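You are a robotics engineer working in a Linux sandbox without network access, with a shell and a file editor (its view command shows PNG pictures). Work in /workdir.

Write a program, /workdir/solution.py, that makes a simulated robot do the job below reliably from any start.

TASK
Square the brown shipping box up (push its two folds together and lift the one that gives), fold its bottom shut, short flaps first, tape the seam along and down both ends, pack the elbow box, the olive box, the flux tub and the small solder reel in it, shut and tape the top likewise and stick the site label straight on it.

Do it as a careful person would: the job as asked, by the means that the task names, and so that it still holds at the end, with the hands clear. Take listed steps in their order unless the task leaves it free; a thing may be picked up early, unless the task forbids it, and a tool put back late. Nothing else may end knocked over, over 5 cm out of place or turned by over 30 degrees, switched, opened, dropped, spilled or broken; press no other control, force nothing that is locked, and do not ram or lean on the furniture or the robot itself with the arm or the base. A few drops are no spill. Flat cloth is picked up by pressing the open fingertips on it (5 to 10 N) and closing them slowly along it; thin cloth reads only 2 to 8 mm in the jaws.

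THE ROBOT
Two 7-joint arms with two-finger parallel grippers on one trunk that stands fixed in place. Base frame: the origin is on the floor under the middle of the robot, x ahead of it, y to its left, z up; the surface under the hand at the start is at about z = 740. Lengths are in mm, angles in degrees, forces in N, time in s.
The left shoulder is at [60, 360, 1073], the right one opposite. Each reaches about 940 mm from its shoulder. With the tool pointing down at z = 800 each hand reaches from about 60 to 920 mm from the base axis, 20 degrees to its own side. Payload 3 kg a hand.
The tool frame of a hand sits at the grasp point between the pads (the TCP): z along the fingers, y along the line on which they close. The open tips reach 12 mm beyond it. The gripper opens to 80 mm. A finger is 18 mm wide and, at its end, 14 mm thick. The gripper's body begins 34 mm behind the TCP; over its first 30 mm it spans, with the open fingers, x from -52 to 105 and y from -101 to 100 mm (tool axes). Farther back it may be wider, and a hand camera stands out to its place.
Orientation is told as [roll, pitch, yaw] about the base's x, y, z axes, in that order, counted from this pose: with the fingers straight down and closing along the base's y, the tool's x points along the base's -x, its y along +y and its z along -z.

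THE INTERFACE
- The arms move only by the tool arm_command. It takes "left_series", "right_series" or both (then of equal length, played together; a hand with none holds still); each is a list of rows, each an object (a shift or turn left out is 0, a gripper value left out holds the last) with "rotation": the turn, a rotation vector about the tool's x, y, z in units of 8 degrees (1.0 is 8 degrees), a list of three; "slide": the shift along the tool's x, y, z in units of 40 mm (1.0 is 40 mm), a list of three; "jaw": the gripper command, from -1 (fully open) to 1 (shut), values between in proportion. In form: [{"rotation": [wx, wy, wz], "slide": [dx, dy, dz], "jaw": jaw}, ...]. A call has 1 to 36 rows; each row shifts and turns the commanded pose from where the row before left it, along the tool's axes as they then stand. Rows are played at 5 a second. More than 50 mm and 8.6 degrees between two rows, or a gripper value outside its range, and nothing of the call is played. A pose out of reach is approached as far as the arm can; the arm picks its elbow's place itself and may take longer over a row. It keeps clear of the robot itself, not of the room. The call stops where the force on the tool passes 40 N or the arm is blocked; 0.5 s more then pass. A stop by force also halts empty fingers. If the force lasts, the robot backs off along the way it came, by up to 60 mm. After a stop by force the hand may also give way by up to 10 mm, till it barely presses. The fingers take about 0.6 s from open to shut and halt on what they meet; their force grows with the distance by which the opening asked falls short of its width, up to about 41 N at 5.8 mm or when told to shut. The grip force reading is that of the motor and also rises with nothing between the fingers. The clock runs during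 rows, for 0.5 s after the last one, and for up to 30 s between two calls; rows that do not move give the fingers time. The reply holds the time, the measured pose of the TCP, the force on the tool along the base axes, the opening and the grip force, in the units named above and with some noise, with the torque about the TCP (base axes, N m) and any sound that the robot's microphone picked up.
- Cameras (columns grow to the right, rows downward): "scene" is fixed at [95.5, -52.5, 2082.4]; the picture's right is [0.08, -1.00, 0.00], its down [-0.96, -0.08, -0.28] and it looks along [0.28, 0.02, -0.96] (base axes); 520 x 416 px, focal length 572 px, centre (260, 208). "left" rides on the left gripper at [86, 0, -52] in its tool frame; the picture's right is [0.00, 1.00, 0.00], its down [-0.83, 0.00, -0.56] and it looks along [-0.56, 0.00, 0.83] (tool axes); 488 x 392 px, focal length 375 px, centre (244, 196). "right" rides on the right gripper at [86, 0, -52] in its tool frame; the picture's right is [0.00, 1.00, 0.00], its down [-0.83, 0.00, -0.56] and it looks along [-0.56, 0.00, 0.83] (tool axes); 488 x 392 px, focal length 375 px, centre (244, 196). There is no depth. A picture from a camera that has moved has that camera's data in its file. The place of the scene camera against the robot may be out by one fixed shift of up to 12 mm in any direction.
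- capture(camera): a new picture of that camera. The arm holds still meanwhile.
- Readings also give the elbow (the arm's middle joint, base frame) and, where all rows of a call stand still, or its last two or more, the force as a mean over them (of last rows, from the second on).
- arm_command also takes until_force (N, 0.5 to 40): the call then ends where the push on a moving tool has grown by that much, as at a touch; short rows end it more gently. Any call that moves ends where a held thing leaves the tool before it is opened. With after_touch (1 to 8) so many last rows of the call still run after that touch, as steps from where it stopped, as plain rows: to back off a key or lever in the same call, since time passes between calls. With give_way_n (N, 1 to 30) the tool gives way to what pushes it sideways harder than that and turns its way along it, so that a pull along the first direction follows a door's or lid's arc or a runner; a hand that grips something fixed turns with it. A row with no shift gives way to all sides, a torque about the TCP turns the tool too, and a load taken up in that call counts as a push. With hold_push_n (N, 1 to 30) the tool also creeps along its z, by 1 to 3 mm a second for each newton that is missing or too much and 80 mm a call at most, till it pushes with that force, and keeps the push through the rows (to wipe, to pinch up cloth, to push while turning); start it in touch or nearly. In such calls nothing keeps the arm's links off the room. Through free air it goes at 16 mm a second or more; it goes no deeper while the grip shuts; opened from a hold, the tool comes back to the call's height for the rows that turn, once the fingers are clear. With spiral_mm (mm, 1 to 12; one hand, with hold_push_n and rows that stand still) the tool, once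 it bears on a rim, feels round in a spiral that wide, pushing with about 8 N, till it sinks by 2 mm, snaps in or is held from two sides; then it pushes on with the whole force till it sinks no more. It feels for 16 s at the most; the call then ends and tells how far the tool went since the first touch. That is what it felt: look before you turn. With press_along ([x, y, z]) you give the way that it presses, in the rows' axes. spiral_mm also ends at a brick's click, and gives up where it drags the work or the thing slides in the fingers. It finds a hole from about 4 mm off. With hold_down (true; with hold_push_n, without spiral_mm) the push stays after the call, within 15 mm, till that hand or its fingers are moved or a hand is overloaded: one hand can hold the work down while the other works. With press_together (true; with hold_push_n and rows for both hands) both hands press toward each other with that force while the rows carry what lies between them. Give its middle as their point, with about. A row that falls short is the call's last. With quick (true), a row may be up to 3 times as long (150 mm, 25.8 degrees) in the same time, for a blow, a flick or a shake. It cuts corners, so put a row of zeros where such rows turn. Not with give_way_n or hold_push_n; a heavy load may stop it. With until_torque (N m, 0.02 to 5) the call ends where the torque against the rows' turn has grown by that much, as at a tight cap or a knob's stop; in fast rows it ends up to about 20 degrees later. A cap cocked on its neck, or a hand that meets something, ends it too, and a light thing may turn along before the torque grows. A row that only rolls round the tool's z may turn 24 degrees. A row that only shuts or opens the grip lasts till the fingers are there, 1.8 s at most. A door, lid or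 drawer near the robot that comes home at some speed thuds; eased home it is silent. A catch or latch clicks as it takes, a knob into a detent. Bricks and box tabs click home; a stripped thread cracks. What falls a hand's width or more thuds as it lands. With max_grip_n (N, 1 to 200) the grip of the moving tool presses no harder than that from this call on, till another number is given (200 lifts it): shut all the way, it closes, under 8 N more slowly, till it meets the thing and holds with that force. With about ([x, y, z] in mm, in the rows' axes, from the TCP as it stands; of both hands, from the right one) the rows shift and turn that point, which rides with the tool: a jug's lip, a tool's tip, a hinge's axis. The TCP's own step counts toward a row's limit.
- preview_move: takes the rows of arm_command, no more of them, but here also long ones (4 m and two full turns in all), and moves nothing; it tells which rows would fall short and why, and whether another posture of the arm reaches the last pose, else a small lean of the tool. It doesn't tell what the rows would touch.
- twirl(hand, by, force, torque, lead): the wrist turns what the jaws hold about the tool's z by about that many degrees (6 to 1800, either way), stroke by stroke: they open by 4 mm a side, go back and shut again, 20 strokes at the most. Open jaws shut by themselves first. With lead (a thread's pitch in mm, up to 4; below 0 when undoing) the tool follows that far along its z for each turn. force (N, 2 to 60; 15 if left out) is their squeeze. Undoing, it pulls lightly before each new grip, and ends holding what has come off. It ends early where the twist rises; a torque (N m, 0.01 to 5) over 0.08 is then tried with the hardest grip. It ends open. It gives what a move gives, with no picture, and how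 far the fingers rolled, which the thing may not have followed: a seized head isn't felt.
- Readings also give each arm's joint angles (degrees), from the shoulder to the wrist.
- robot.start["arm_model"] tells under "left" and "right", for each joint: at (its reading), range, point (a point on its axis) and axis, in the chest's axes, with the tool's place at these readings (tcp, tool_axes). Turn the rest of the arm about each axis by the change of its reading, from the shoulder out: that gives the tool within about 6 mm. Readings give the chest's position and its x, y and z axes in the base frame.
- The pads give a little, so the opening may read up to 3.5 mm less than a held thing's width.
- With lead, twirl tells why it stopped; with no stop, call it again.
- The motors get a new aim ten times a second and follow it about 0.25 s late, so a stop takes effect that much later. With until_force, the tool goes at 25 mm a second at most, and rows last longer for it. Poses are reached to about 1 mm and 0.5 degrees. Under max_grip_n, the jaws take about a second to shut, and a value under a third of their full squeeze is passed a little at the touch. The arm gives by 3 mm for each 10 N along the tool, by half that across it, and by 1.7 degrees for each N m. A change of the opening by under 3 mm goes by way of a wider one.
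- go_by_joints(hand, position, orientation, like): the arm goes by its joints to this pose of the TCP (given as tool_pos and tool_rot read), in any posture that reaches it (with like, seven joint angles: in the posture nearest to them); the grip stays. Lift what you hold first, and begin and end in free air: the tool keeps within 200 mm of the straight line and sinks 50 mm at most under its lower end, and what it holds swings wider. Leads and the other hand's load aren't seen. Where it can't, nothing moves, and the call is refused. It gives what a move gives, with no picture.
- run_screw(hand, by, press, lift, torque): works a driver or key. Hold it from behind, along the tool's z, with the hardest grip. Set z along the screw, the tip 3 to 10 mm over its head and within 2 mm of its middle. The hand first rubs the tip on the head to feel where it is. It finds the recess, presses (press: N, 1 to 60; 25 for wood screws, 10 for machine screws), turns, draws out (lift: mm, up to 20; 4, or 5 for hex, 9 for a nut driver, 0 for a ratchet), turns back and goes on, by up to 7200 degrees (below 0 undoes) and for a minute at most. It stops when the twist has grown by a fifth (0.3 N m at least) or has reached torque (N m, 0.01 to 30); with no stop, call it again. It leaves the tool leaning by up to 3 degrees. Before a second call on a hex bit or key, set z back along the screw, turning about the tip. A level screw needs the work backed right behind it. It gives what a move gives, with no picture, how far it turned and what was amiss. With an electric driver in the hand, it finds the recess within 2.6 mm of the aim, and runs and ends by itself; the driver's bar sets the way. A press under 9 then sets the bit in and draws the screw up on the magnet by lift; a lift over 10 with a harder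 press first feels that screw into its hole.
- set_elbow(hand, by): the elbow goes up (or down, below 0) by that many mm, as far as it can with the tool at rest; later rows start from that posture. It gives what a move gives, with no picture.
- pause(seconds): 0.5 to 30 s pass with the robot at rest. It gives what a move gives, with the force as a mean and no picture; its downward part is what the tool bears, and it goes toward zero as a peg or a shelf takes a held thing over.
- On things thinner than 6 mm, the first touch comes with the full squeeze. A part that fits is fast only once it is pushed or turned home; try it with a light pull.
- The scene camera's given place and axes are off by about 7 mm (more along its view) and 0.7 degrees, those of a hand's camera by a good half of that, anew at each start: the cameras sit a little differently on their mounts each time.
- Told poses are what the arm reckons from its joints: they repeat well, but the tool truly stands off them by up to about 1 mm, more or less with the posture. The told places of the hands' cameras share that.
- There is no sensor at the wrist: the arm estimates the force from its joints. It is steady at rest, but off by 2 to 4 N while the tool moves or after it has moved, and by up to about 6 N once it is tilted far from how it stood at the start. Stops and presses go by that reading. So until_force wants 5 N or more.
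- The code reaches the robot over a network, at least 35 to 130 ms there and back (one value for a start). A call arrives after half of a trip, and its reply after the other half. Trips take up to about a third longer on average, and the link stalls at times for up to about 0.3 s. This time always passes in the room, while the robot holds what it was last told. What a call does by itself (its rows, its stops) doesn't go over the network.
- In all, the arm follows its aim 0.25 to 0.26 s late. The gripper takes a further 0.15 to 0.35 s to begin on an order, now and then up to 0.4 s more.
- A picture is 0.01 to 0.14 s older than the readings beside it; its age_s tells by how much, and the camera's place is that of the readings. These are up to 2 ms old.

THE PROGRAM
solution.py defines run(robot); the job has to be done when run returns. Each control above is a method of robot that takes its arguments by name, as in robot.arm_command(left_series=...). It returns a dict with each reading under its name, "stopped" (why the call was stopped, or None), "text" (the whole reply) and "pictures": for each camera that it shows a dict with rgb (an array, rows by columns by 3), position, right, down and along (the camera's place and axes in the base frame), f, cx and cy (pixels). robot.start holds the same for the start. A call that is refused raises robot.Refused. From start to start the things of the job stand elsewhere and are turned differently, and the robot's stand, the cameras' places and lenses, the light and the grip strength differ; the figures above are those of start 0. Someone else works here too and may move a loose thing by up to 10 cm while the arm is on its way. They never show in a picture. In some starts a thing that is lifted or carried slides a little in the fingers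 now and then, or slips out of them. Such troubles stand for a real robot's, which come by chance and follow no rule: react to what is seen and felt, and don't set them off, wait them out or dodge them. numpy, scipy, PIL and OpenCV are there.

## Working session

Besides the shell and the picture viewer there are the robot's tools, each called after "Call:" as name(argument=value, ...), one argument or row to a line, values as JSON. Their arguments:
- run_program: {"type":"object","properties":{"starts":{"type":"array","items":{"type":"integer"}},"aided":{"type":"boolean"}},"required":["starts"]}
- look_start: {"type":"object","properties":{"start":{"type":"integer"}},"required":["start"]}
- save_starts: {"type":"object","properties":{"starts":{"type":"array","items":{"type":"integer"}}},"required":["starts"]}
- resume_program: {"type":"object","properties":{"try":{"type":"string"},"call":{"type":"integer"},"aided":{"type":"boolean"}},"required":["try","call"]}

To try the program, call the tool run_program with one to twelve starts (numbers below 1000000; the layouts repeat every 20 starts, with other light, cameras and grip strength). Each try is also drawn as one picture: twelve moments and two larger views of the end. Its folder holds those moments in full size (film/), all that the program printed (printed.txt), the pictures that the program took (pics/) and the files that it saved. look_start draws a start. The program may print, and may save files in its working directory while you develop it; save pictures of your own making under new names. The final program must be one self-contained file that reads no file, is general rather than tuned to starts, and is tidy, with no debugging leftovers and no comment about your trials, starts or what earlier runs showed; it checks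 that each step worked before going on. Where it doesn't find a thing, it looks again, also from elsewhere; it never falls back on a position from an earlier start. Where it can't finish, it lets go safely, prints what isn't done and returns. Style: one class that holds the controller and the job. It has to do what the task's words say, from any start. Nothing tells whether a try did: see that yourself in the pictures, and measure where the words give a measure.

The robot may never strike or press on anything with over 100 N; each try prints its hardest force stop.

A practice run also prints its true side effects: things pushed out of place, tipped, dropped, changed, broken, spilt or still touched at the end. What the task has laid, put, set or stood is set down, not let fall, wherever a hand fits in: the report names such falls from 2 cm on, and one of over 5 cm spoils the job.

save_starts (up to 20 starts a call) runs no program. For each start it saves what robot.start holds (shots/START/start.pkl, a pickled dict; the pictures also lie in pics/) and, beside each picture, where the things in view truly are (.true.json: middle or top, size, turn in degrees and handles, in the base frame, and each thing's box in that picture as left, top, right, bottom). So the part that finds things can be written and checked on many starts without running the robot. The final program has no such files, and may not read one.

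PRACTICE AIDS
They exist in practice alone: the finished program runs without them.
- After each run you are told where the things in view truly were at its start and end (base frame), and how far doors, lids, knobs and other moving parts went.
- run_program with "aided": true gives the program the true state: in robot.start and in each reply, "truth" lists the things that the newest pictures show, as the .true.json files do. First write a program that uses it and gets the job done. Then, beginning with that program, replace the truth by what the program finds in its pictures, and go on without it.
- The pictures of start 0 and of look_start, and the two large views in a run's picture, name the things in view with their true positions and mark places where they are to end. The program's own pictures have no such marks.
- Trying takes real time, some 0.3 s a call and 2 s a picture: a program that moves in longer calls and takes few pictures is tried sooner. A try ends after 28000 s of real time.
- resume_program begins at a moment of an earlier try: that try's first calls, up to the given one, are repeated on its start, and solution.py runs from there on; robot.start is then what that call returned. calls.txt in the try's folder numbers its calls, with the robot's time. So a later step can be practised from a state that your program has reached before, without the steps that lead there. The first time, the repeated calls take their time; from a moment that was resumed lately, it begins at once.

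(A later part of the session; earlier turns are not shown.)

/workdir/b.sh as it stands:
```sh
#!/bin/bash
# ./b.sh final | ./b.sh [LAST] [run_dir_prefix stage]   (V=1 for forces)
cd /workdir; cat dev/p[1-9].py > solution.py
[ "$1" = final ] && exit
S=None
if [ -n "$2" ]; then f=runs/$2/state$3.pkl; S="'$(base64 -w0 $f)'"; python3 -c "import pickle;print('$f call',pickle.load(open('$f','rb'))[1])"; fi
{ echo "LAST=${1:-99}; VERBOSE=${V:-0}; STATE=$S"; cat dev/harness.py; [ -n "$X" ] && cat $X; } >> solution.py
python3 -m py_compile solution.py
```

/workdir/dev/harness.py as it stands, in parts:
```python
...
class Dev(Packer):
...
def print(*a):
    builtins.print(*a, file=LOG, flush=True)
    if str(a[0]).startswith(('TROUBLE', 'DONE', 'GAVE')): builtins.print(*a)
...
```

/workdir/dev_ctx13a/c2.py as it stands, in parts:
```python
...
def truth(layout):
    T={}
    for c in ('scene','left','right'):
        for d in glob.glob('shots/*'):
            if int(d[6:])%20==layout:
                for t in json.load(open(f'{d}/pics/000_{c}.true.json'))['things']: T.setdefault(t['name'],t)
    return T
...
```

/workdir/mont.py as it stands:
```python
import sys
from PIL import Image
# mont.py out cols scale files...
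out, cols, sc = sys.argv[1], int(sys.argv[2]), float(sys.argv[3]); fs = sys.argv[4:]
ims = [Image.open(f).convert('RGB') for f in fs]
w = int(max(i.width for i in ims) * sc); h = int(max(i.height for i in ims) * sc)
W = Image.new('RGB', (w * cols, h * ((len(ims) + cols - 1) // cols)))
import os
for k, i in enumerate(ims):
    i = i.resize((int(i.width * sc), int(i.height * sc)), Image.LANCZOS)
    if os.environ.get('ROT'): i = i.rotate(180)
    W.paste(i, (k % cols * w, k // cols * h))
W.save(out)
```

```bash
cd /workdir && awk '/== 3/,/== 6/' runs/123_start168/log.txt | cut -c1-190 | head -90; grep -n "box" runs/123_start168/printed.txt | head
```

```text
== 3 fold its bottom shut (call 66)
[68] found box [ 490.7 -158.9    0.3] 0
[83] found box [ 494.1 -158.7   -3.5] 0
== 4 tape its bottom (call 83)
[85] found box [ 494.2 -159.6   -3.8] 0
[87] found tape gun [ 478.4 -533.1  335.8] 0
[88 swing:1640] swing right [-30. -21.   7. 131.   2.  85.  -2.] [  56.  -74.  -66.  144.  -61.   90. -132.]
[90 still_there:1657] still match 0.76 gain 0.08 [ 2.5 -2.5 -0.7]
[96 take_gun:1086] STOP stopped in row 10 (right hand): touch [ 449.9  299.3 1152.5] [ 537.6 -579.4 1019. ]
[98 sight_gun:1650] gun reach 266.4 [-28.4  32.5 262.9] grip 43.2
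[101 swing:1640] swing left [-50. -45. 108. 108.  -6.  59. -83.] [ 94.  22. -26. 106. -40.  69. -61.]
[103 run_tape:1278] roller [-161.1   40. ] [-162.3   39.4    0.7] 21.8 [ 0.7  0.5 -4. ] [ 0.   0.1 -0.2] 
[106 sight_gun:1650] gun reach None [-24.8  32.5 258.7] grip 42.5
[106 sight_seam:1652] seam [0. 0. 0.] true None [ 494.2 -159.6   -3.8]
[107 start_tape:1225] roller [-146.1  -45.     3. ] [-144.9  -44.7   -0.9] 21.8 [ 0.3  0.3 -3.2] [ 0.1  2.3 28.9] 
[108 start_tape:1230] roller [-128.1  -45.     3. ] [-131.4  -44.9   -0.3] 21.8 [ 1.   4.1 -3.8] [ 0.1  1.3 30.2] 
[109 bear_on_wall:1671]    wall (-45.0, 6) [-137.7  -46. ] pry 0.0 [ 0.4  4.7 -3.8] 
[110 bear_on_wall:1671]    wall (-45.0, 6) [-138.2  -45.8] pry 0.8 [-0.8  5.9 -3.9] 
[111 bear_on_wall:1671]    wall (-45.0, 6) [-134.3  -44.2] pry 0.8 [ 0.8  6.3 -3.6] 
[112 bear_on_wall:1671]    wall (-45.0, 6) [-135.8  -45.2] pry 2.2 [ 0.5  5.5 -3.3] 
[113 bear_on_wall:1671]    wall (-45.0, 6) [-132.9  -44.6] pry 2.8 [ 1.3  6.5 -2.8] 
[114 bear_on_wall:1671]    wall (-45.0, 6) [-132.7  -45.5] pry 4.2 [ 0.8  7.4 -3.4] 
[115 bear_on_wall:1671]    wall (-45.0, 6) [-133.4  -44.8] pry 5.6 [ 1.4  7.4 -3.9] 
[116 bear_on_wall:1671]    wall (-45.0, 6) [-130.5  -44.5] pry 6.1 [ 0.7  8.  -3.6] 
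[117 bear_on_wall:1671]    wall (-45.0, 6) [-133.5  -44.8] pry 8.1 [ 0.4  7.1 -2.7] 
[118 bear_on_wall:1671]    wall (-45.0, 6) [-132.5  -44.5] pry 8.9 [ 0.1  8.9 -3.6] 
[119 bear_on_wall:1671]    wall (-45.0, 6) [-131.   -45.4] pry 10.0 [ 0.1  7.9 -2.5] 
[120 bear_on_wall:1671]    wall (-45.0, 6) [-134.5  -44.1] pry 12.2 [ 0.6  7.8 -3.7] 
[121 bear_on_wall:1671]    wall (-45.0, 6) [-133.7  -44.2] pry 13.3 [ 0.6  6.  -3.4] 
[122 bear_on_wall:1671]    wall (-45.0, 6) [-135.4  -44.2] pry 14.7 [ 0.1  7.8 -3.2] 
[123 bear_on_wall:1671]    wall (-45.0, 6) [-136.7  -44.3] pry 16.1 [ 1.5  6.1 -4. ] 
[124 bear_on_wall:1671]    wall (-45.0, 6) [-138.   -44.5] pry 17.5 [ 0.5  8.  -3.9] 
[125 bear_on_wall:1671]    wall (-45.0, 6) [-141.1  -44.6] pry 19.4 [ 0.6  7.1 -4.2] 
TROUBLE [125] the tape does not stick tape_bottom:1339 tape:1332 run_tape:1282 start_tape:1233
[132 put_gun_back:1124] STOP stopped in row 5 (right hand): touch [ 384.2 -157.3  992.8] [ 536.1 -576.5 1012.3]
[139 swing:1640] swing left [ 59. -41. -40. 135. -26.  79.  32.] [  4. -30.   4. 137.   2.  73.   6.]
[141 swing:1640] swing right [ 22. -32. -34. 132. -18.  76.  -4.] [ -8. -26. -10. 133.  -5.  73. -16.]
[145] found box [ 374.2 -121.4   -7.4] 0
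[147] found tape gun [ 492.8 -540.2  336.3] 0
[148 swing:1640] swing right [-11. -21. -10. 130.  -3.  85.   3.] [  44.  -47.  -63.  144.  -44.   70. -146.]
[150 still_there:1657] still match 0.75 gain 0.08 [ 3.  -2.4 -0.7]
[156 take_gun:1086] STOP stopped in row 10 (right hand): touch [ 449.8  300.3 1150.6] [ 552.6 -585.2 1018.4]
[158 sight_gun:1650] gun reach 265.8 [-29.8  32.5 262.1] grip 42.2
[161 swing:1640] swing left [ 37.  10.  47. 121. -52.  81. -45.] [115.   8. -35. 123. -42.  73. -52.]
[163 run_tape:1278] roller [-161.1   40. ] [-161.1   39.6    0.7] 21.8 [-0.5 -0.9 -2.7] [-0.5 -0.1 -0.7] 
[166 sight_gun:1650] gun reach None [-27.3  32.5 257.3] grip 42.7
[166 sight_seam:1652] seam [-3.9  0.5  0.5] true None [ 370.3 -120.9   -6.9]
[167 start_tape:1225] roller [-146.1  -45.     3. ] [-145.3  -44.2   -0.2] 21.8 [ 0.   0.6 -2.3] [ 0.3  4.9 23.7] 
[168 start_tape:1230] roller [-128.1  -45.     3. ] [-135.3  -45.2    0.8] 21.8 [ 0.2  5.2 -3.9] [ 0.9  5.1 24.2] 
[169 bear_on_wall:1671]    wall (-45.0, 6) [-144.8  -45.6] pry 0.8 [ 0.5  5.  -5.3] rip
[170 bear_on_wall:1671]    wall (-28, 5) [-140.2  -28.6] pry 0.8 [ 1.1  5.4 -5.1] rip
[171 bear_on_wall:1671]    wall (-6, 4) [-139.2   -5.4] pry 1.4 [ 1.1  5.1 -5.5] rip
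[172 start_tape:1241] roller [-132.1   30. ] [-130.4   30.4    0. ] 21.8 [ 0.1  0.2 -5. ] [ 0.1  3.8 24.5] 
[173 start_tape:1243] roller [-106.1   24. ] [-104.3   24.2    0.8] 21.8 [-0.3  0.7 -3.6] [ 0.3  3.5 23.3] 
[174 start_tape:1245] roller [-106.1   21. ] [-104.9   21.1    0.3] 21.8 [ 0.4  0.5 -2.9] [ 0.3  3.5 23.2] 
[175 start_tape:1245] roller [-106.1   18. ] [-104.7   20.2    0. ] 21.8 [0.4 0.2 1.1] [ 0.8  3.2 22.5] rip
[176 start_tape:1245] roller [-106.1   15. ] [-105.3   19.9    0.4] 21.8 [0.8 0.7 7.1] [ 0.8  2.9 22.8] 
[178 tape_seam:1254] roller [ 60.   7. -15.] [55.1 12.9  1.7] 21.8 [0.9 2.5 8.9] [-0.5 -0.5 -0.6] rip, rip, rip, rip
[179 tape_seam:1256] roller [115.2   6.  -18. ] [108.5  12.7   0.5] 21.8 [0.9 3.5 8.5] [ 0.5  0.9 -0.7] rip, rip
[182 end_tape:1261] roller [142.1  11.  -18. ] [142.8  11.    0. ] 21.8 [ 0.7  2.7 -4. ] [-1.   3.4  8. ] 
[183 end_tape:1262] roller [146.1   2.  -82. ] [145.9   0.8   1.5] 22.1 [ 1.3  3.1 -1.6] [-1.   2.7 10.2] rip
[184 bear_on_wall:1671]    wall (-12, 2) [147.9 -12.6] pry 0.8 [ 0.9  1.9 -1.7] 
[185 bear_on_wall:1671]    wall (-28, 3) [144.3 -27.1] pry 0.8 [ 1.   2.3 -2.1] 
[186 bear_on_wall:1671]    wall (-28, 3) [141.8 -28.8] pry 0.8 [ 1.1  1.2 -2.4] 
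[187 bear_on_wall:1671]    wall (-28, 3) [140.7 -28.6] pry 0.8 [ 0.7 -2.3 -3.5] 
[188 bear_on_wall:1671]    wall (-28, 3) [139.9 -29.1] pry 0.8 [-0.6 -7.1 -3.2] rip
[189 bear_on_wall:1671]    wall (-47.0, 2) [138.1 -47.7] pry 0.8 [ 0.2 -7.  -0.6] rip
[190 end_tape:1267] roller [130.1 -45.  -41. ] [128.7 -44.4   0.2] 23.3 [ 0.7  1.1 -5.1] [-0.9  2.7  6.9] 
[191 end_tape:1268] roller [203.1 -45.  -37. ] [202.3 -44.9   0.1] 23.3 [ 1.3  2.6 -4.6] [-0.2  2.7  7.1] 
[192 run_tape:1289] heard: snap
[192 run_tape:1289] roller [256.1  20.  -20. ] [255.3  20.5   0.6] 21.8 [-0.1  0.4 -5.2] [0.3 0.6 5.3] snap
[196 put_gun_back:1124] STOP stopped in row 7 (right hand): touch [ 449.1  300.3 1149.6] [ 548.3 -582.7 1008.8]
[202] found box [ 374.2 -121.    -6.8] 0
[210] found tape gun [ 497.  -541.7  337.1] 0
== 5 turn it on its side (call 211)
[213] found box [ 373.4 -121.4   -6.8] 0
[214 swing:1640] swing left [ 57. -39. -38. 135. -23.  79.  30.] [-90.  56. 132. 156. 140.   3. -64.]
[216 travel:350] right hand out of reach, approached as far as the arm can: row 16 (row 16: joint 2, 4 at its end (1 is at the shoulder); short by 5.0 mm and 4.0 degrees)
[216 travel:350] LIMIT right [-80.2 -98.8  25.6 174.   85.2 137.6  -4.2]
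[216 travel:350] [ 346   68 1110] [-90  56 132 156 140   3 -64] [ 123  592 1294] [ 309 -272 1139] [-80 -99  26 174  85 138  -4] [  40  -35 1098]
[217 travel:356] right hand out of reach, approached as far as the arm can: row 2 (row 2: joint 2, 4 at its end (1 is at the shoulder); short by 5.0 mm and 3.0 degrees)
[217 travel:356] [ 346   68 1110] [-90  56 132 156 140   3 -64] [ 123  592 1294] [ 309 -273 1139] [-82 -99  26 174  85 140  -5] [  52  -34 1098]
[218 swing:364] LIMIT right [  42.2  -73.8  -66.   161.9 -164.4  -32.6 -147.3]
[218 swing:1640] swing right [-82. -99.  26. 174.  85. 140.  -5.] [  42.  -74.  -66.  162. -164.  -33. -147.]
[220 quarter_turn:849] right hand out of reach, approached as far as the arm can: row 1 (row 1: the arm would meet the robot's body; short by 17.0 mm and 0.0 degrees)
[220 quarter_turn:849] [ 345   64 1086] [-90  53 130 158 140   8 -64] [ 124  582 1303] [ 302 -298 1103] [  42  -73  -70  163 -165  -32 -151] [-104 -616 1192]
TROUBLE [220] a pose was out of reach quarter_turn:849
[223 swing:1640] swing left [-126.   38.  144.  135.  -22.   78.   29.] [  3. -30.   5. 136.   2.  73.   7.]
[224 swing:1640] swing left [  3. -30.   5. 136.   2.  73.   7.] [  3. -30.   5. 136.   2.  73.   7.]
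[225 travel:350] right hand out of reach, approached as far as the arm can: row 2 (row 2: joint 5, 6 at its end (1 is at the shoulder); short by 4.0 mm and 4.0 degrees)
```

```bash
cd /workdir && awk '/== 3/,/== 6/' runs/123_start174/log.txt | cut -c1-220 | head -60; ls runs/123_start174/pics | tail -12; ls runs/123_start174/film
```

```text
== 3 fold its bottom shut (call 64)
[66] found box [ 492.  -157.4    0.2] 0
[81] found box [ 497.1 -156.9   -4.3] 0
== 4 tape its bottom (call 81)
[83] found box [ 496.9 -156.8   -4.3] 0
[85] found tape gun [ 479.9 -521.6  342.3] 0
[86 swing:1640] swing right [-26. -22.   4. 131.   1.  85.  -1.] [  41.  -49.  -60.  147.  -44.   70. -151.]
[88 still_there:1657] still match 0.70 gain 0.11 [ 3.5 -2.7 -0.2]
[94 take_gun:1086] STOP stopped in row 9 (right hand): touch [ 451.1  299.7 1150.9] [ 543.7 -560.  1019.2]
[96 sight_gun:1650] gun reach 266.6 [-22.2  32.5 264. ] grip 30.2
[97 run_tape:1273] heard: thud
[98 travel:350] STOP stopped in row 1 (right hand): the held thing left the tool; the commanded pose is now the measured one [ 451.   299.7 1150.9] [ 496.9 -474.4 1304.5]
TROUBLE [98] what was held slipped out of the fingers tape_bottom:1339 tape:1332 run_tape:1274 travel:350
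[101 swing:1640] swing left [-34. -37.  34. 136.  20.  77. -10.] [  3. -30.   4. 137.   2.  73.   7.]
[103 swing:1640] swing right [ 17. -31. -30. 133. -16.  75.  -6.] [ -8. -27. -10. 134.  -5.  73. -16.]
[107] found box [511.5 -65.1  -2.1] 0
[111] found tape gun [ 463.2 -264.8  191.4] 0
[112 travel:350] STOP stopped in row 11 (right hand): the force on the tool passed its limit at 40 N (the readings are from after th [ 450.   300.5 1149.7] [ 507.4 -239.4  893.6]
TROUBLE [112] stopped in row 11 (right hand): the force on the tool passed its limit at 40 N (the readings are from after th tape_bottom:1339 tape:1331 take_gun:1077 ready_gun:1057 recover_gun:1038 drag_gun:1023 carry_gu
[115 swing:1640] swing left [  3. -30.   5. 136.   2.  74.   7.] [  3. -30.   5. 136.   2.  74.   7.]
[117 swing:1640] swing right [ -8. -27. -10. 134.  -4.  73. -16.] [ -8. -27. -10. 134.  -4.  73. -16.]
[119] found box [502.8 -57.9  -0.7] 0
[121] found tape gun [ 463.2 -264.2  191.3] 0
[122 travel:350] STOP stopped in row 11 (right hand): the force on the tool passed its limit at 40 N (the readings are from after th [ 450.   300.4 1149.8] [ 505.7 -236.3  893.4]
TROUBLE [122] stopped in row 11 (right hand): the force on the tool passed its limit at 40 N (the readings are from after th tape_bottom:1339 tape:1331 take_gun:1077 ready_gun:1057 recover_gun:1038 drag_gun:1023 carry_gu
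[125 swing:1640] swing left [  3. -30.   5. 136.   2.  74.   7.] [  3. -30.   5. 136.   2.  74.   7.]
[127 swing:1640] swing right [ -9. -26.  -9. 133.  -4.  73. -16.] [ -9. -26.  -9. 133.  -4.  73. -16.]
[129] found box [496.6 -55.5   0. ] 0
[131] found tape gun [ 463.  -264.4  191.4] 0
[132 travel:350] STOP stopped in row 11 (right hand): the force on the tool passed its limit at 40 N (the readings are from after th [ 450.1  300.8 1150.6] [ 507.3 -236.8  894. ]
TROUBLE [132] stopped in row 11 (right hand): the force on the tool passed its limit at 40 N (the readings are from after th tape_bottom:1339 tape:1331 take_gun:1077 ready_gun:1057 recover_gun:1038 drag_gun:1023 carry_gu
[135 swing:1640] swing left [  3. -30.   5. 136.   2.  74.   7.] [  3. -30.   5. 136.   2.  74.   7.]
[137 swing:1640] swing right [ -9. -26.  -9. 134.  -4.  72. -16.] [ -9. -26.  -9. 134.  -4.  72. -16.]
GAVE UP tape its bottom
137_right.json
137_right.png
140_right.json
140_right.png
149_right.json
149_right.png
151_right.json
151_right.png
160_right.json
160_right.png
162_right.json
162_right.png
00_0s.png
01_19s.png
02_40s.png
03_60s.png
04_82s.png
05_111s.png
06_134s.png
07_162s.png
08_200s.png
09_238s.png
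10_283s.png
11_327s.png
```

```bash
cd /workdir && ls runs/123_start174/pics/*.png | tr '\n' ' '; ls runs/123_start168/pics/*.png | tr '\n' ' '; ls runs/123_start168/film; python3 mont.py v/a.png 3 1 runs/123_start174/film/05*.png runs/123_start174/film/06*.png runs/123_start174/film/08*.png
```

```text
runs/123_start174/pics/000_left.png runs/123_start174/pics/000_right.png runs/123_start174/pics/000_scene.png runs/123_start174/pics/002_left.png runs/123_start174/pics/003_right.png runs/123_start174/pics/006_left.png runs/123_start174/pics/007_right.png runs/123_start174/pics/010_right.png runs/123_start174/pics/012_right.png runs/123_start174/pics/015_right.png runs/123_start174/pics/019_left.png runs/123_start174/pics/021_left.png runs/123_start174/pics/024_left.png runs/123_start174/pics/028_right.png runs/123_start174/pics/031_right.png runs/123_start174/pics/041_right.png runs/123_start174/pics/044_right.png runs/123_start174/pics/047_right.png runs/123_start174/pics/065_right.png runs/123_start174/pics/067_right.png runs/123_start174/pics/084_right.png runs/123_start174/pics/086_right.png runs/123_start174/pics/105_right.png runs/123_start174/pics/108_right.png runs/123_start174/pics/110_right.png runs/123_start174/pics/113_right.png runs/123_start174/pics/123_right.png runs/123_start174/pics/133_right.png runs/123_start174/pics/135_right.png runs/123_start174/pics/137_right.png runs/123_start174/pics/140_right.png runs/123_start174/pics/149_right.png runs/123_start174/pics/151_right.png runs/123_start174/pics/160_right.png runs/123_start174/pics/162_right.png runs/123_start168/pics/000_left.png runs/123_start168/pics/000_right.png runs/123_start168/pics/000_scene.png runs/123_start168/pics/002_left.png runs/123_start168/pics/003_right.png runs/123_start168/pics/006_left.png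 runs/123_start168/pics/007_right.png runs/123_start168/pics/010_right.png runs/123_start168/pics/012_right.png runs/123_start168/pics/015_right.png runs/123_start168/pics/019_left.png runs/123_start168/pics/021_left.png runs/123_start168/pics/024_left.png runs/123_start168/pics/028_right.png runs/123_start168/pics/031_right.png runs/123_start168/pics/042_right.png runs/123_start168/pics/045_right.png runs/123_start168/pics/048_right.png runs/123_start168/pics/067_right.png runs/123_start168/pics/070_right.png runs/123_start168/pics/088_right.png runs/123_start168/pics/090_right.png runs/123_start168/pics/109_right.png runs/123_start168/pics/112_right.png runs/123_start168/pics/114_right.png runs/123_start168/pics/117_right.png runs/123_start168/pics/127_right.png runs/123_start168/pics/136_right.png runs/123_start168/pics/177_right.png runs/123_start168/pics/179_right.png runs/123_start168/pics/181_right.png runs/123_start168/pics/185_right.png runs/123_start168/pics/194_right.png runs/123_start168/pics/203_right.png runs/123_start168/pics/242_right.png runs/123_start168/pics/246_left.png runs/123_start168/pics/248_right.png runs/123_start168/pics/251_right.png runs/123_start168/pics/254_right.png runs/123_start168/pics/274_right.png runs/123_start168/pics/293_right.png runs/123_start168/pics/312_right.png 00_0s.png
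01_28s.png
02_53s.png
03_95s.png
04_128s.png
05_159s.png
06_210s.png
07_266s.png
08_338s.png
09_464s.png
10_580s.png
11_689s.png
```

View /workdir/v/a.png

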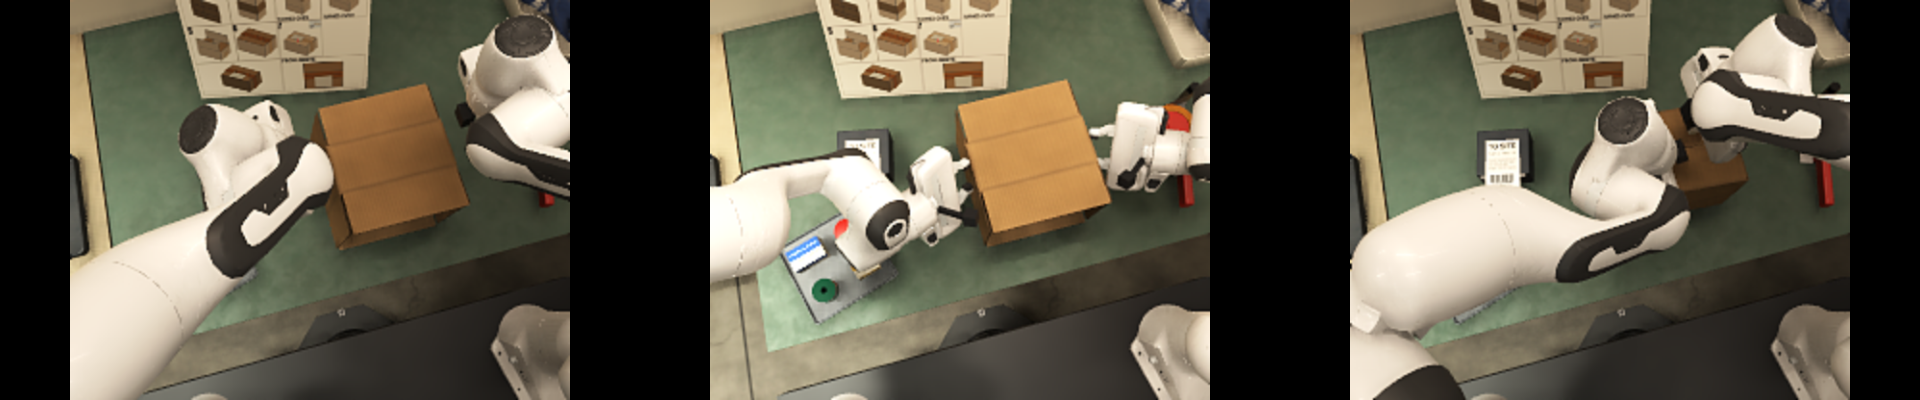

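```bash
cd /workdir && python3 mont.py v/a.png 4 1 runs/123_start174/film/10*.png runs/123_start174/film/11*.png runs/123_start174/pics/133_right.png runs/123_start174/pics/140_right.png runs/123_start168/pics/109_right.png runs/123_start168/pics/136_right.png runs/123_start168/pics/203_right.png runs/123_start168/film/07*.png
```

```text
(no output)
```

View /workdir/v/a.png

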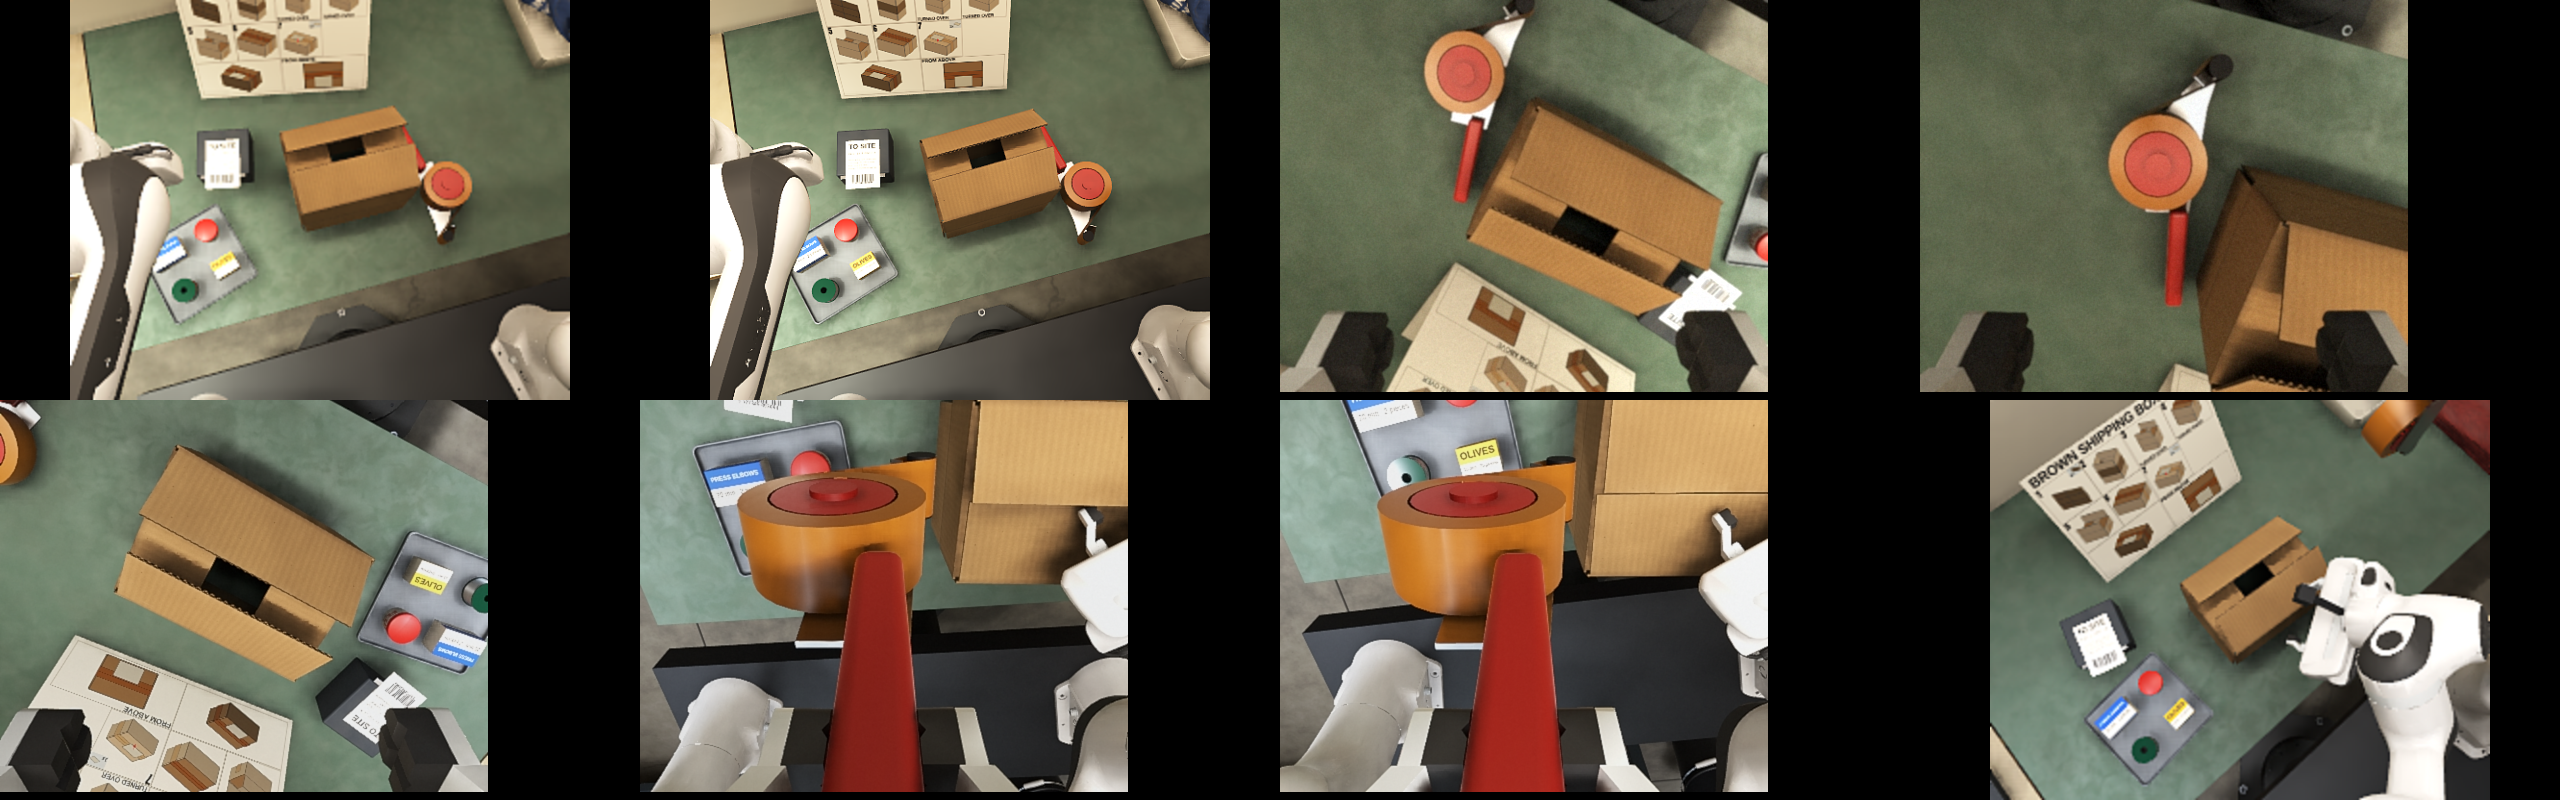

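```bash
cd /workdir && ./b.sh 4 123_start168 3; cat t.sh
```

```text
runs/123_start168/state3.pkl call 66
#!/bin/bash
# tail of the newest log, filtered
cd /workdir; grep -E "${1:-.}" $(ls -d runs/* | tail -1)/log.txt | cut -c1-${2:-170}
```

```bash
cd /workdir && for d in 123_start173 109_start151; do echo $d; grep -E "seam|stick|gun reach|found box" runs/$d/log.txt | cut -c1-150 | sed -n 5,16p; done; echo; grep -h "sight_seam" runs/10[89]_*/log.txt runs/123_*/log.txt | sed 's/.*seam \[/[/; s/true None//' | tr '\n' ';' | cut -c1-4000; cat dev/off.py
```

```text
123_start173
[61] found box [ 490.4 -157.3   -0.1] 0
[63] found box [ 490.5 -157.5   -0.2] 0
[78] found box [ 494.  -156.6   -4.6] 0
[80] found box [ 493.7 -156.2   -4.7] 0
[98] found box [ 493.3 -157.2   -5. ] 0
[140 sight_gun:1650] gun reach 267.3 [-23.5  32.5 264.5] grip 35.0
[148 sight_gun:1650] gun reach None [-20.7  32.5 258.2] grip 35.4
[148 sight_seam:1652] seam [-11.   1.   0.] true None [ 482.3 -156.2   -5. ]
TROUBLE [166] the tape does not stick tape_bottom:1339 tape:1332 run_tape:1282 start_tape:1233
[184] found box [ 492.5 -156.3   -5.4] 0
[197 sight_gun:1650] gun reach 265.5 [-25.2  32.5 262.4] grip 35.2
[205 sight_gun:1650] gun reach None [-22.9  32.5 257.6] grip 35.3
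109_start151
[66] found box [ 488.9 -158.    -0.2] 0
[68] found box [ 489.  -157.6   -0.4] 0
[82] found box [ 490.2 -157.2   -5. ] 0
[84] found box [ 490.1 -157.8   -5. ] 0
[97 sight_gun:1430] gun reach 268.6 [-22.1  32.5 266. ] grip 41.8
[105 sight_gun:1430] gun reach None [-18.9  32.5 259.9] grip 42.2
[105 sight_seam:1432] seam [-8.5  0.7  0. ] true None [ 481.6 -157.    -5. ]
TROUBLE [124] the tape does not stick tape_bottom:1178 tape:1171 run_tape:1121 start_tape:1072
[142] found box [ 489.4 -157.5   -5.8] 0
[155 sight_gun:1430] gun reach 268.9 [-18.9  32.5 266.7] grip 42.0
[163 sight_gun:1430] gun reach None [-16.1  32.5 262.5] grip 41.2
[163 sight_seam:1432] seam [-9.   0.9 -0.5] true None [ 480.4 -156.6   -6.3]

[-6.5  0.6  0. ]  [ 514.  -155.8   -5.4];[-3.  0.  0.]  [ 515.7 -156.    -0.8];[-7.6  0.6 -0.5]  [ 512.6 -160.9   -4.9];[-2.4  0.   0.5]  [ 514.7 -158.8   -0. ];[-6.5  0.4  0. ]  [ 485.5 -198.8   -3.2];[-0.5  0.   0. ]  [ 489.  -198.1   -0.2];[-7.   0.7 -0.5]  [ 478.7 -156.6   -6.1];[0.1 0.  0.5]  [ 491.8 -157.2   -0. ];[-8.5  0.7  0. ]  [ 483.  -153.    -4.5];[-2.4  0.   0.5]  [ 487.6 -155.9   -0.5];[-8.5  0.6  0. ]  [ 483.4 -154.5   -4.2];[-3.5  0.   0. ]  [ 484.9 -155.8   -0.1];[-6.6  0.5 -0.5]  [ 482.5 -153.4   -4.8];[0.1 0.  0.5]  [ 486.1 -156.     0.4];[-6.5  0.4  0. ]  [ 482.5 -159.7   -3.4];[ 0.6 -0.   0.5]  [ 486.5 -158.2   -0.1];[-5.   0.2  0. ]  [ 486.4 -158.7   -2.8];[1.1 0.  0.5]  [ 487.9 -157.6    0.4];[-10.    0.5   0. ]  [ 485.1 -154.2   -2.8];[-3.6 -0.1 -0.5]  [ 494.3 -160.8    0.6];[-5.9  0.4  0.5]  [ 488.5 -157.4   -3.2];[-1.9  0.   0.5]  [ 488.1 -158.4    0.2];[-6.5  0.5  0. ]  [ 481.7 -155.1   -4.5];[-1.9  0.   0.5]  [ 484.9 -156.3   -0.5];[-7.5  0.6 -0.5]  [ 485.9 -173.4   -5.2];[-3.5  0.   0. ]  [ 491.2 -179.1   -0.4];[-6.8  0.4  1.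 ]  [ 480.2 -151.4   -2.3];[-2.6  0.  -0.5]  [ 489.1 -157.4   -0.5];[-8.5  0.7  0. ]  [ 481.6 -157.    -5. ];[-9.   0.9 -0.5]  [ 480.4 -156.6   -6.3];[-5.4  0.4  0.5]  [ 478.1 -159.2   -3.3];[-8.1  0.7 -1. ]  [ 478.6 -170.1   -6.1];[-3.5  0.1  0. ]  [ 485.6 -171.1   -1.1];[-9.1  0.6 -1. ]  [ 482.  -174.8   -4.5];[-3.5  0.3  0. ]  [ 519.7 -158.7   -4.4];[0.1 0.  0.5]  [ 521.4 -158.3   -0.3];[-4.5  0.3  0. ]  [ 486.8 -156.2   -4. ];[-0.4  0.   0.5]  [ 490.1 -154.7   -0.2];[0. 0. 0.]  [ 490.9 -155.1   -0.7];[-9.   0.7  0. ]  [ 484.1 -152.6   -4.5];[-4.  0.  0.]  [ 487.7 -154.6   -0.4];[-3.   0.2  0. ]  [ 515.  -157.6   -3.7];[ 1. -0.  0.]  [ 515.6 -156.9   -0.3];[-5.1  0.4 -0.5]  [ 485.  -199.1   -4.7];[0. 0. 0.]  [ 486.2 -197.5    0.4];[-4.4  0.3  0.5]  [ 485.1 -154.1   -3. ];[-1.9  0.   0.5]  [ 485.7 -156.3    0.2];[-8.5  0.7  0. ]  [ 478.7 -150.5   -4.6];[-3.5  0.1  0. ]  [ 489.6 -154.4   -0.9];[-9.   0.7 -0.5]  [ 482.5 -158.1   -5. ];[-1.5  0.   0. ]  [ 485.6 -157.9   -0.7];[-4.9  0.4  0.5]  [ 480.4 -160.3   -4. ];[1.2 0.  1. ]  [ 489.5 -158.1    0.9];[-9.   0.5  0. ]  [ 483.8 -173.6   -3.4];[-1.9  0.   0.5]  [ 490.9 -176.4    0.3];[-5.9  0.4  0.5]  [ 483.5 -155.2   -3.8];[-2.  0.  0.]  [ 485.4 -156.6   -0.6];[0. 0. 0.]  [ 494.2 -159.6   -3.8];[-3.9  0.5  0.5]  [ 370.3 -120.9   -6.9];[-10.    0.8   0. ]  [ 481.6 -151.8   -4.7];[-3.5  0.1  0. ]  [ 485.6 -154.6   -0.9];[-6.1  0.5 -0.5]  [ 483.7 -158.4   -5.4];[-0.5  0.   0. ]  [ 490.8 -158.    -0.9];[-6.6  0.5 -0.5]  [ 483.1 -157.2   -4.4];[-0.4  0.   0.5]  [ 486.6 -158.1    0.7];[-7.1  0.5 -1. ]  [ 482.  -157.4   -5. ];[-0.5 -0.   0. ]  [ 478.9 -156.6    1.9];[-11.   1.   0.]  [ 482.3 -156.2   -5. ];[-9.   0.8  0. ]  [ 483.6 -155.4   -5.4];[-5.   0.1  0. ]  [ 487.4 -157.1   -0.7];
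# offline helpers: load saved pictures as views
import sys, json, pickle, numpy as np, cv2, glob, os
os.chdir('/workdir')
src=''.join(open(f).read() for f in sorted(glob.glob('dev/p[1-9].py')))
exec(src)
np.set_printoptions(suppress=True, precision=1, linewidth=200)
def packer(state=None):
    s=Packer.__new__(Packer); s.mount_error={h:np.zeros(3) for h in HANDS}; s.sight_error={h:np.zeros(2) for h in HANDS}; s.colour_cast={h:np.zeros(2) for h in HANDS}
    if state: s.__dict__.update(pickle.load(open(state,'rb'))[2])
    return s
def picture(f):
    j=json.load(open(f[:-4]+'.json')); j=j.get('camera',j) if isinstance(j.get('camera'),dict) else j
    j['rgb']=cv2.imread(f)[...,::-1].copy(); return j
def draw(s,f,view,shape,origin,axes,im=None):
    im=cv2.imread(f) if im is None else im
    for c,ps in shape.items():
        for p in ps:
            cv2.polylines(im,[cv2.convexHull(np.round(s.pixels(view,p@axes.T+origin)*16).astype(np.int32))],True,(255,255,0),1,cv2.LINE_AA,4)
    return im
```

```bash
cd /workdir && cat > dev/x.py <<'EOF'
_ss = Dev.sight_seam
def sight_seam(s, top):
    _ss(s, top)
    for k, v in s.truth.items():
        if 'box' in k and 'elbow' not in k and 'olive' not in k or 'now' in v or 'tape' in k: print('   T', k, {a: b for a, b in v.items() if a not in ('name', 'box_px', 'box')})
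Dev.sight_seam = sight_seam
EOF
X=dev/x.py ./b.sh 4 123_start168 3
```

```text
runs/123_start168/state3.pkl call 66
```

Call:
resume_program(
  try="123_start168",
  call=66,
  aided=true,
)

```text
start 168: the program ran to its end; ended at 375 s after 85 calls; force stops 0; side effects: none; picture: runs/124_start168/film.png
truly, at the start (base frame, mm): elbow box middle [491.0, 230.0, 764.0], turned -85.0 degrees; brown shipping box inside top [433.0, -124.0, 828.0], turned -80.0 degrees; olive box middle [411.0, 125.0, 760.0], turned -85.0 degrees; flux tub middle [501.0, 131.0, 764.0], turned -85.0 degrees; small solder reel middle [401.0, 227.0, 759.0], turned -85.0 degrees; site label middle [628.0, 160.0, 815.0], turned -104.0 degrees; brown shipping box back top flap middle [600.0, -267.0, 752.0], turned to 0.0 degrees (shut 90.0, open 0.0); brown shipping box back wall middle [507.0, -283.0, 752.0], turned to 178.0 degrees (shut 90.0, open 0.0); label feeder middle [653.0, 154.0, 777.0], turned -104.0 degrees; brown shipping box front top flap middle [570.0, -99.0, 742.0], turned to 0.0 degrees (shut 90.0, open 0.0); brown shipping box left top flap middle [560.0, -66.0, 749.0], turned to 0.0 degrees (shut 90.0, open 0.0); brown shipping box left wall middle [471.0, -81.0, 749.0], turned to 2.0 degrees (shut 90.0, open 0.0); order tray middle [451.0, 181.0, 746.0], turned -85.0 degrees; brown shipping box back bottom flap middle [415.0, -300.0, 752.0], turned to 0.0 degrees (shut 90.0, open 0.0); brown shipping box front bottom flap middle [385.0, -132.0, 742.0], turned to 0.0 degrees (shut 90.0, open 0.0); brown shipping box left bottom flap middle [383.0, -97.0, 749.0], turned to 0.0 degrees (shut 90.0, open 0.0)
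truly, at the end (base frame, mm): brown shipping box middle [390.0, -152.0, 876.0], turned -93.0 degrees; elbow box middle [491.0, 230.0, 764.0], turned -85.0 degrees; brown shipping box inside top [477.0, -156.0, 921.0], turned -93.0 degrees; olive box middle [411.0, 125.0, 760.0], turned -85.0 degrees; flux tub middle [501.0, 131.0, 764.0], turned -85.0 degrees; small solder reel middle [401.0, 227.0, 759.0], turned -85.0 degrees; site label middle [628.0, 160.0, 815.0], turned -104.0 degrees; brown shipping box right bottom flap middle [474.0, -238.0, 922.0], turned to 91.7 degrees (shut 90.0, open 0.0); brown shipping box right wall middle [470.0, -281.0, 876.0], turned to 88.1 degrees (shut 90.0, open 0.0); red tape gun middle [478.0, -534.0, 769.0], turned -24.0 degrees; brown shipping box back bottom flap middle [520.0, -164.0, 927.0], turned to 90.3 degrees (shut 90.0, open 0.0); brown shipping box front bottom flap middle [433.0, -154.0, 927.0], turned to 90.4 degrees (shut 90.0, open 0.0); brown shipping box right top flap middle [470.0, -281.0, 787.0], turned to -0.0 degrees (shut 90.0, open 0.0); order tray middle [451.0, 181.0, 746.0], turned -85.0 degrees; brown shipping box left wall middle [484.0, -38.0, 876.0], turned to 88.1 degrees (shut 90.0, open 0.0); brown shipping box back wall middle [563.0, -167.0, 876.0], turned to 91.9 degrees (shut 90.0, open 0.0)
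truly, parts that move: brown shipping box back top flap turns from 90 (shut) to 0 (open) degrees: 0 at the start, -0.2 to 1.5 on the way, 1.1 at the end; brown shipping box back wall turns from 90 (shut) to 0 (open) degrees: 178 at the start, 48.9 to 178 on the way, 91.9 at the end; brown shipping box front top flap turns from 90 (shut) to 0 (open) degrees: 0 at the start, 0 to 3.5 on the way, 1.8 at the end; brown shipping box left top flap turns from 90 (shut) to 0 (open) degrees: 0 at the start, 0 to 0 on the way, 0 at the end; brown shipping box left wall turns from 90 (shut) to 0 (open) degrees: 2 at the start, 2 to 131.1 on the way, 88.1 at the end; brown shipping box back bottom flap turns from 90 (shut) to 0 (open) degrees: 0 at the start, 0 to 90.3 on the way, 90.3 at the end; brown shipping box front bottom flap turns from 90 (shut) to 0 (open) degrees: 0 at the start, 0 to 90.4 on the way, 90.4 at the end; brown shipping box left bottom flap turns from 90 (shut) to 0 (open) degrees: 0 at the start, 0 to 156.9 on the way, 95.3 at the end
DONE
```

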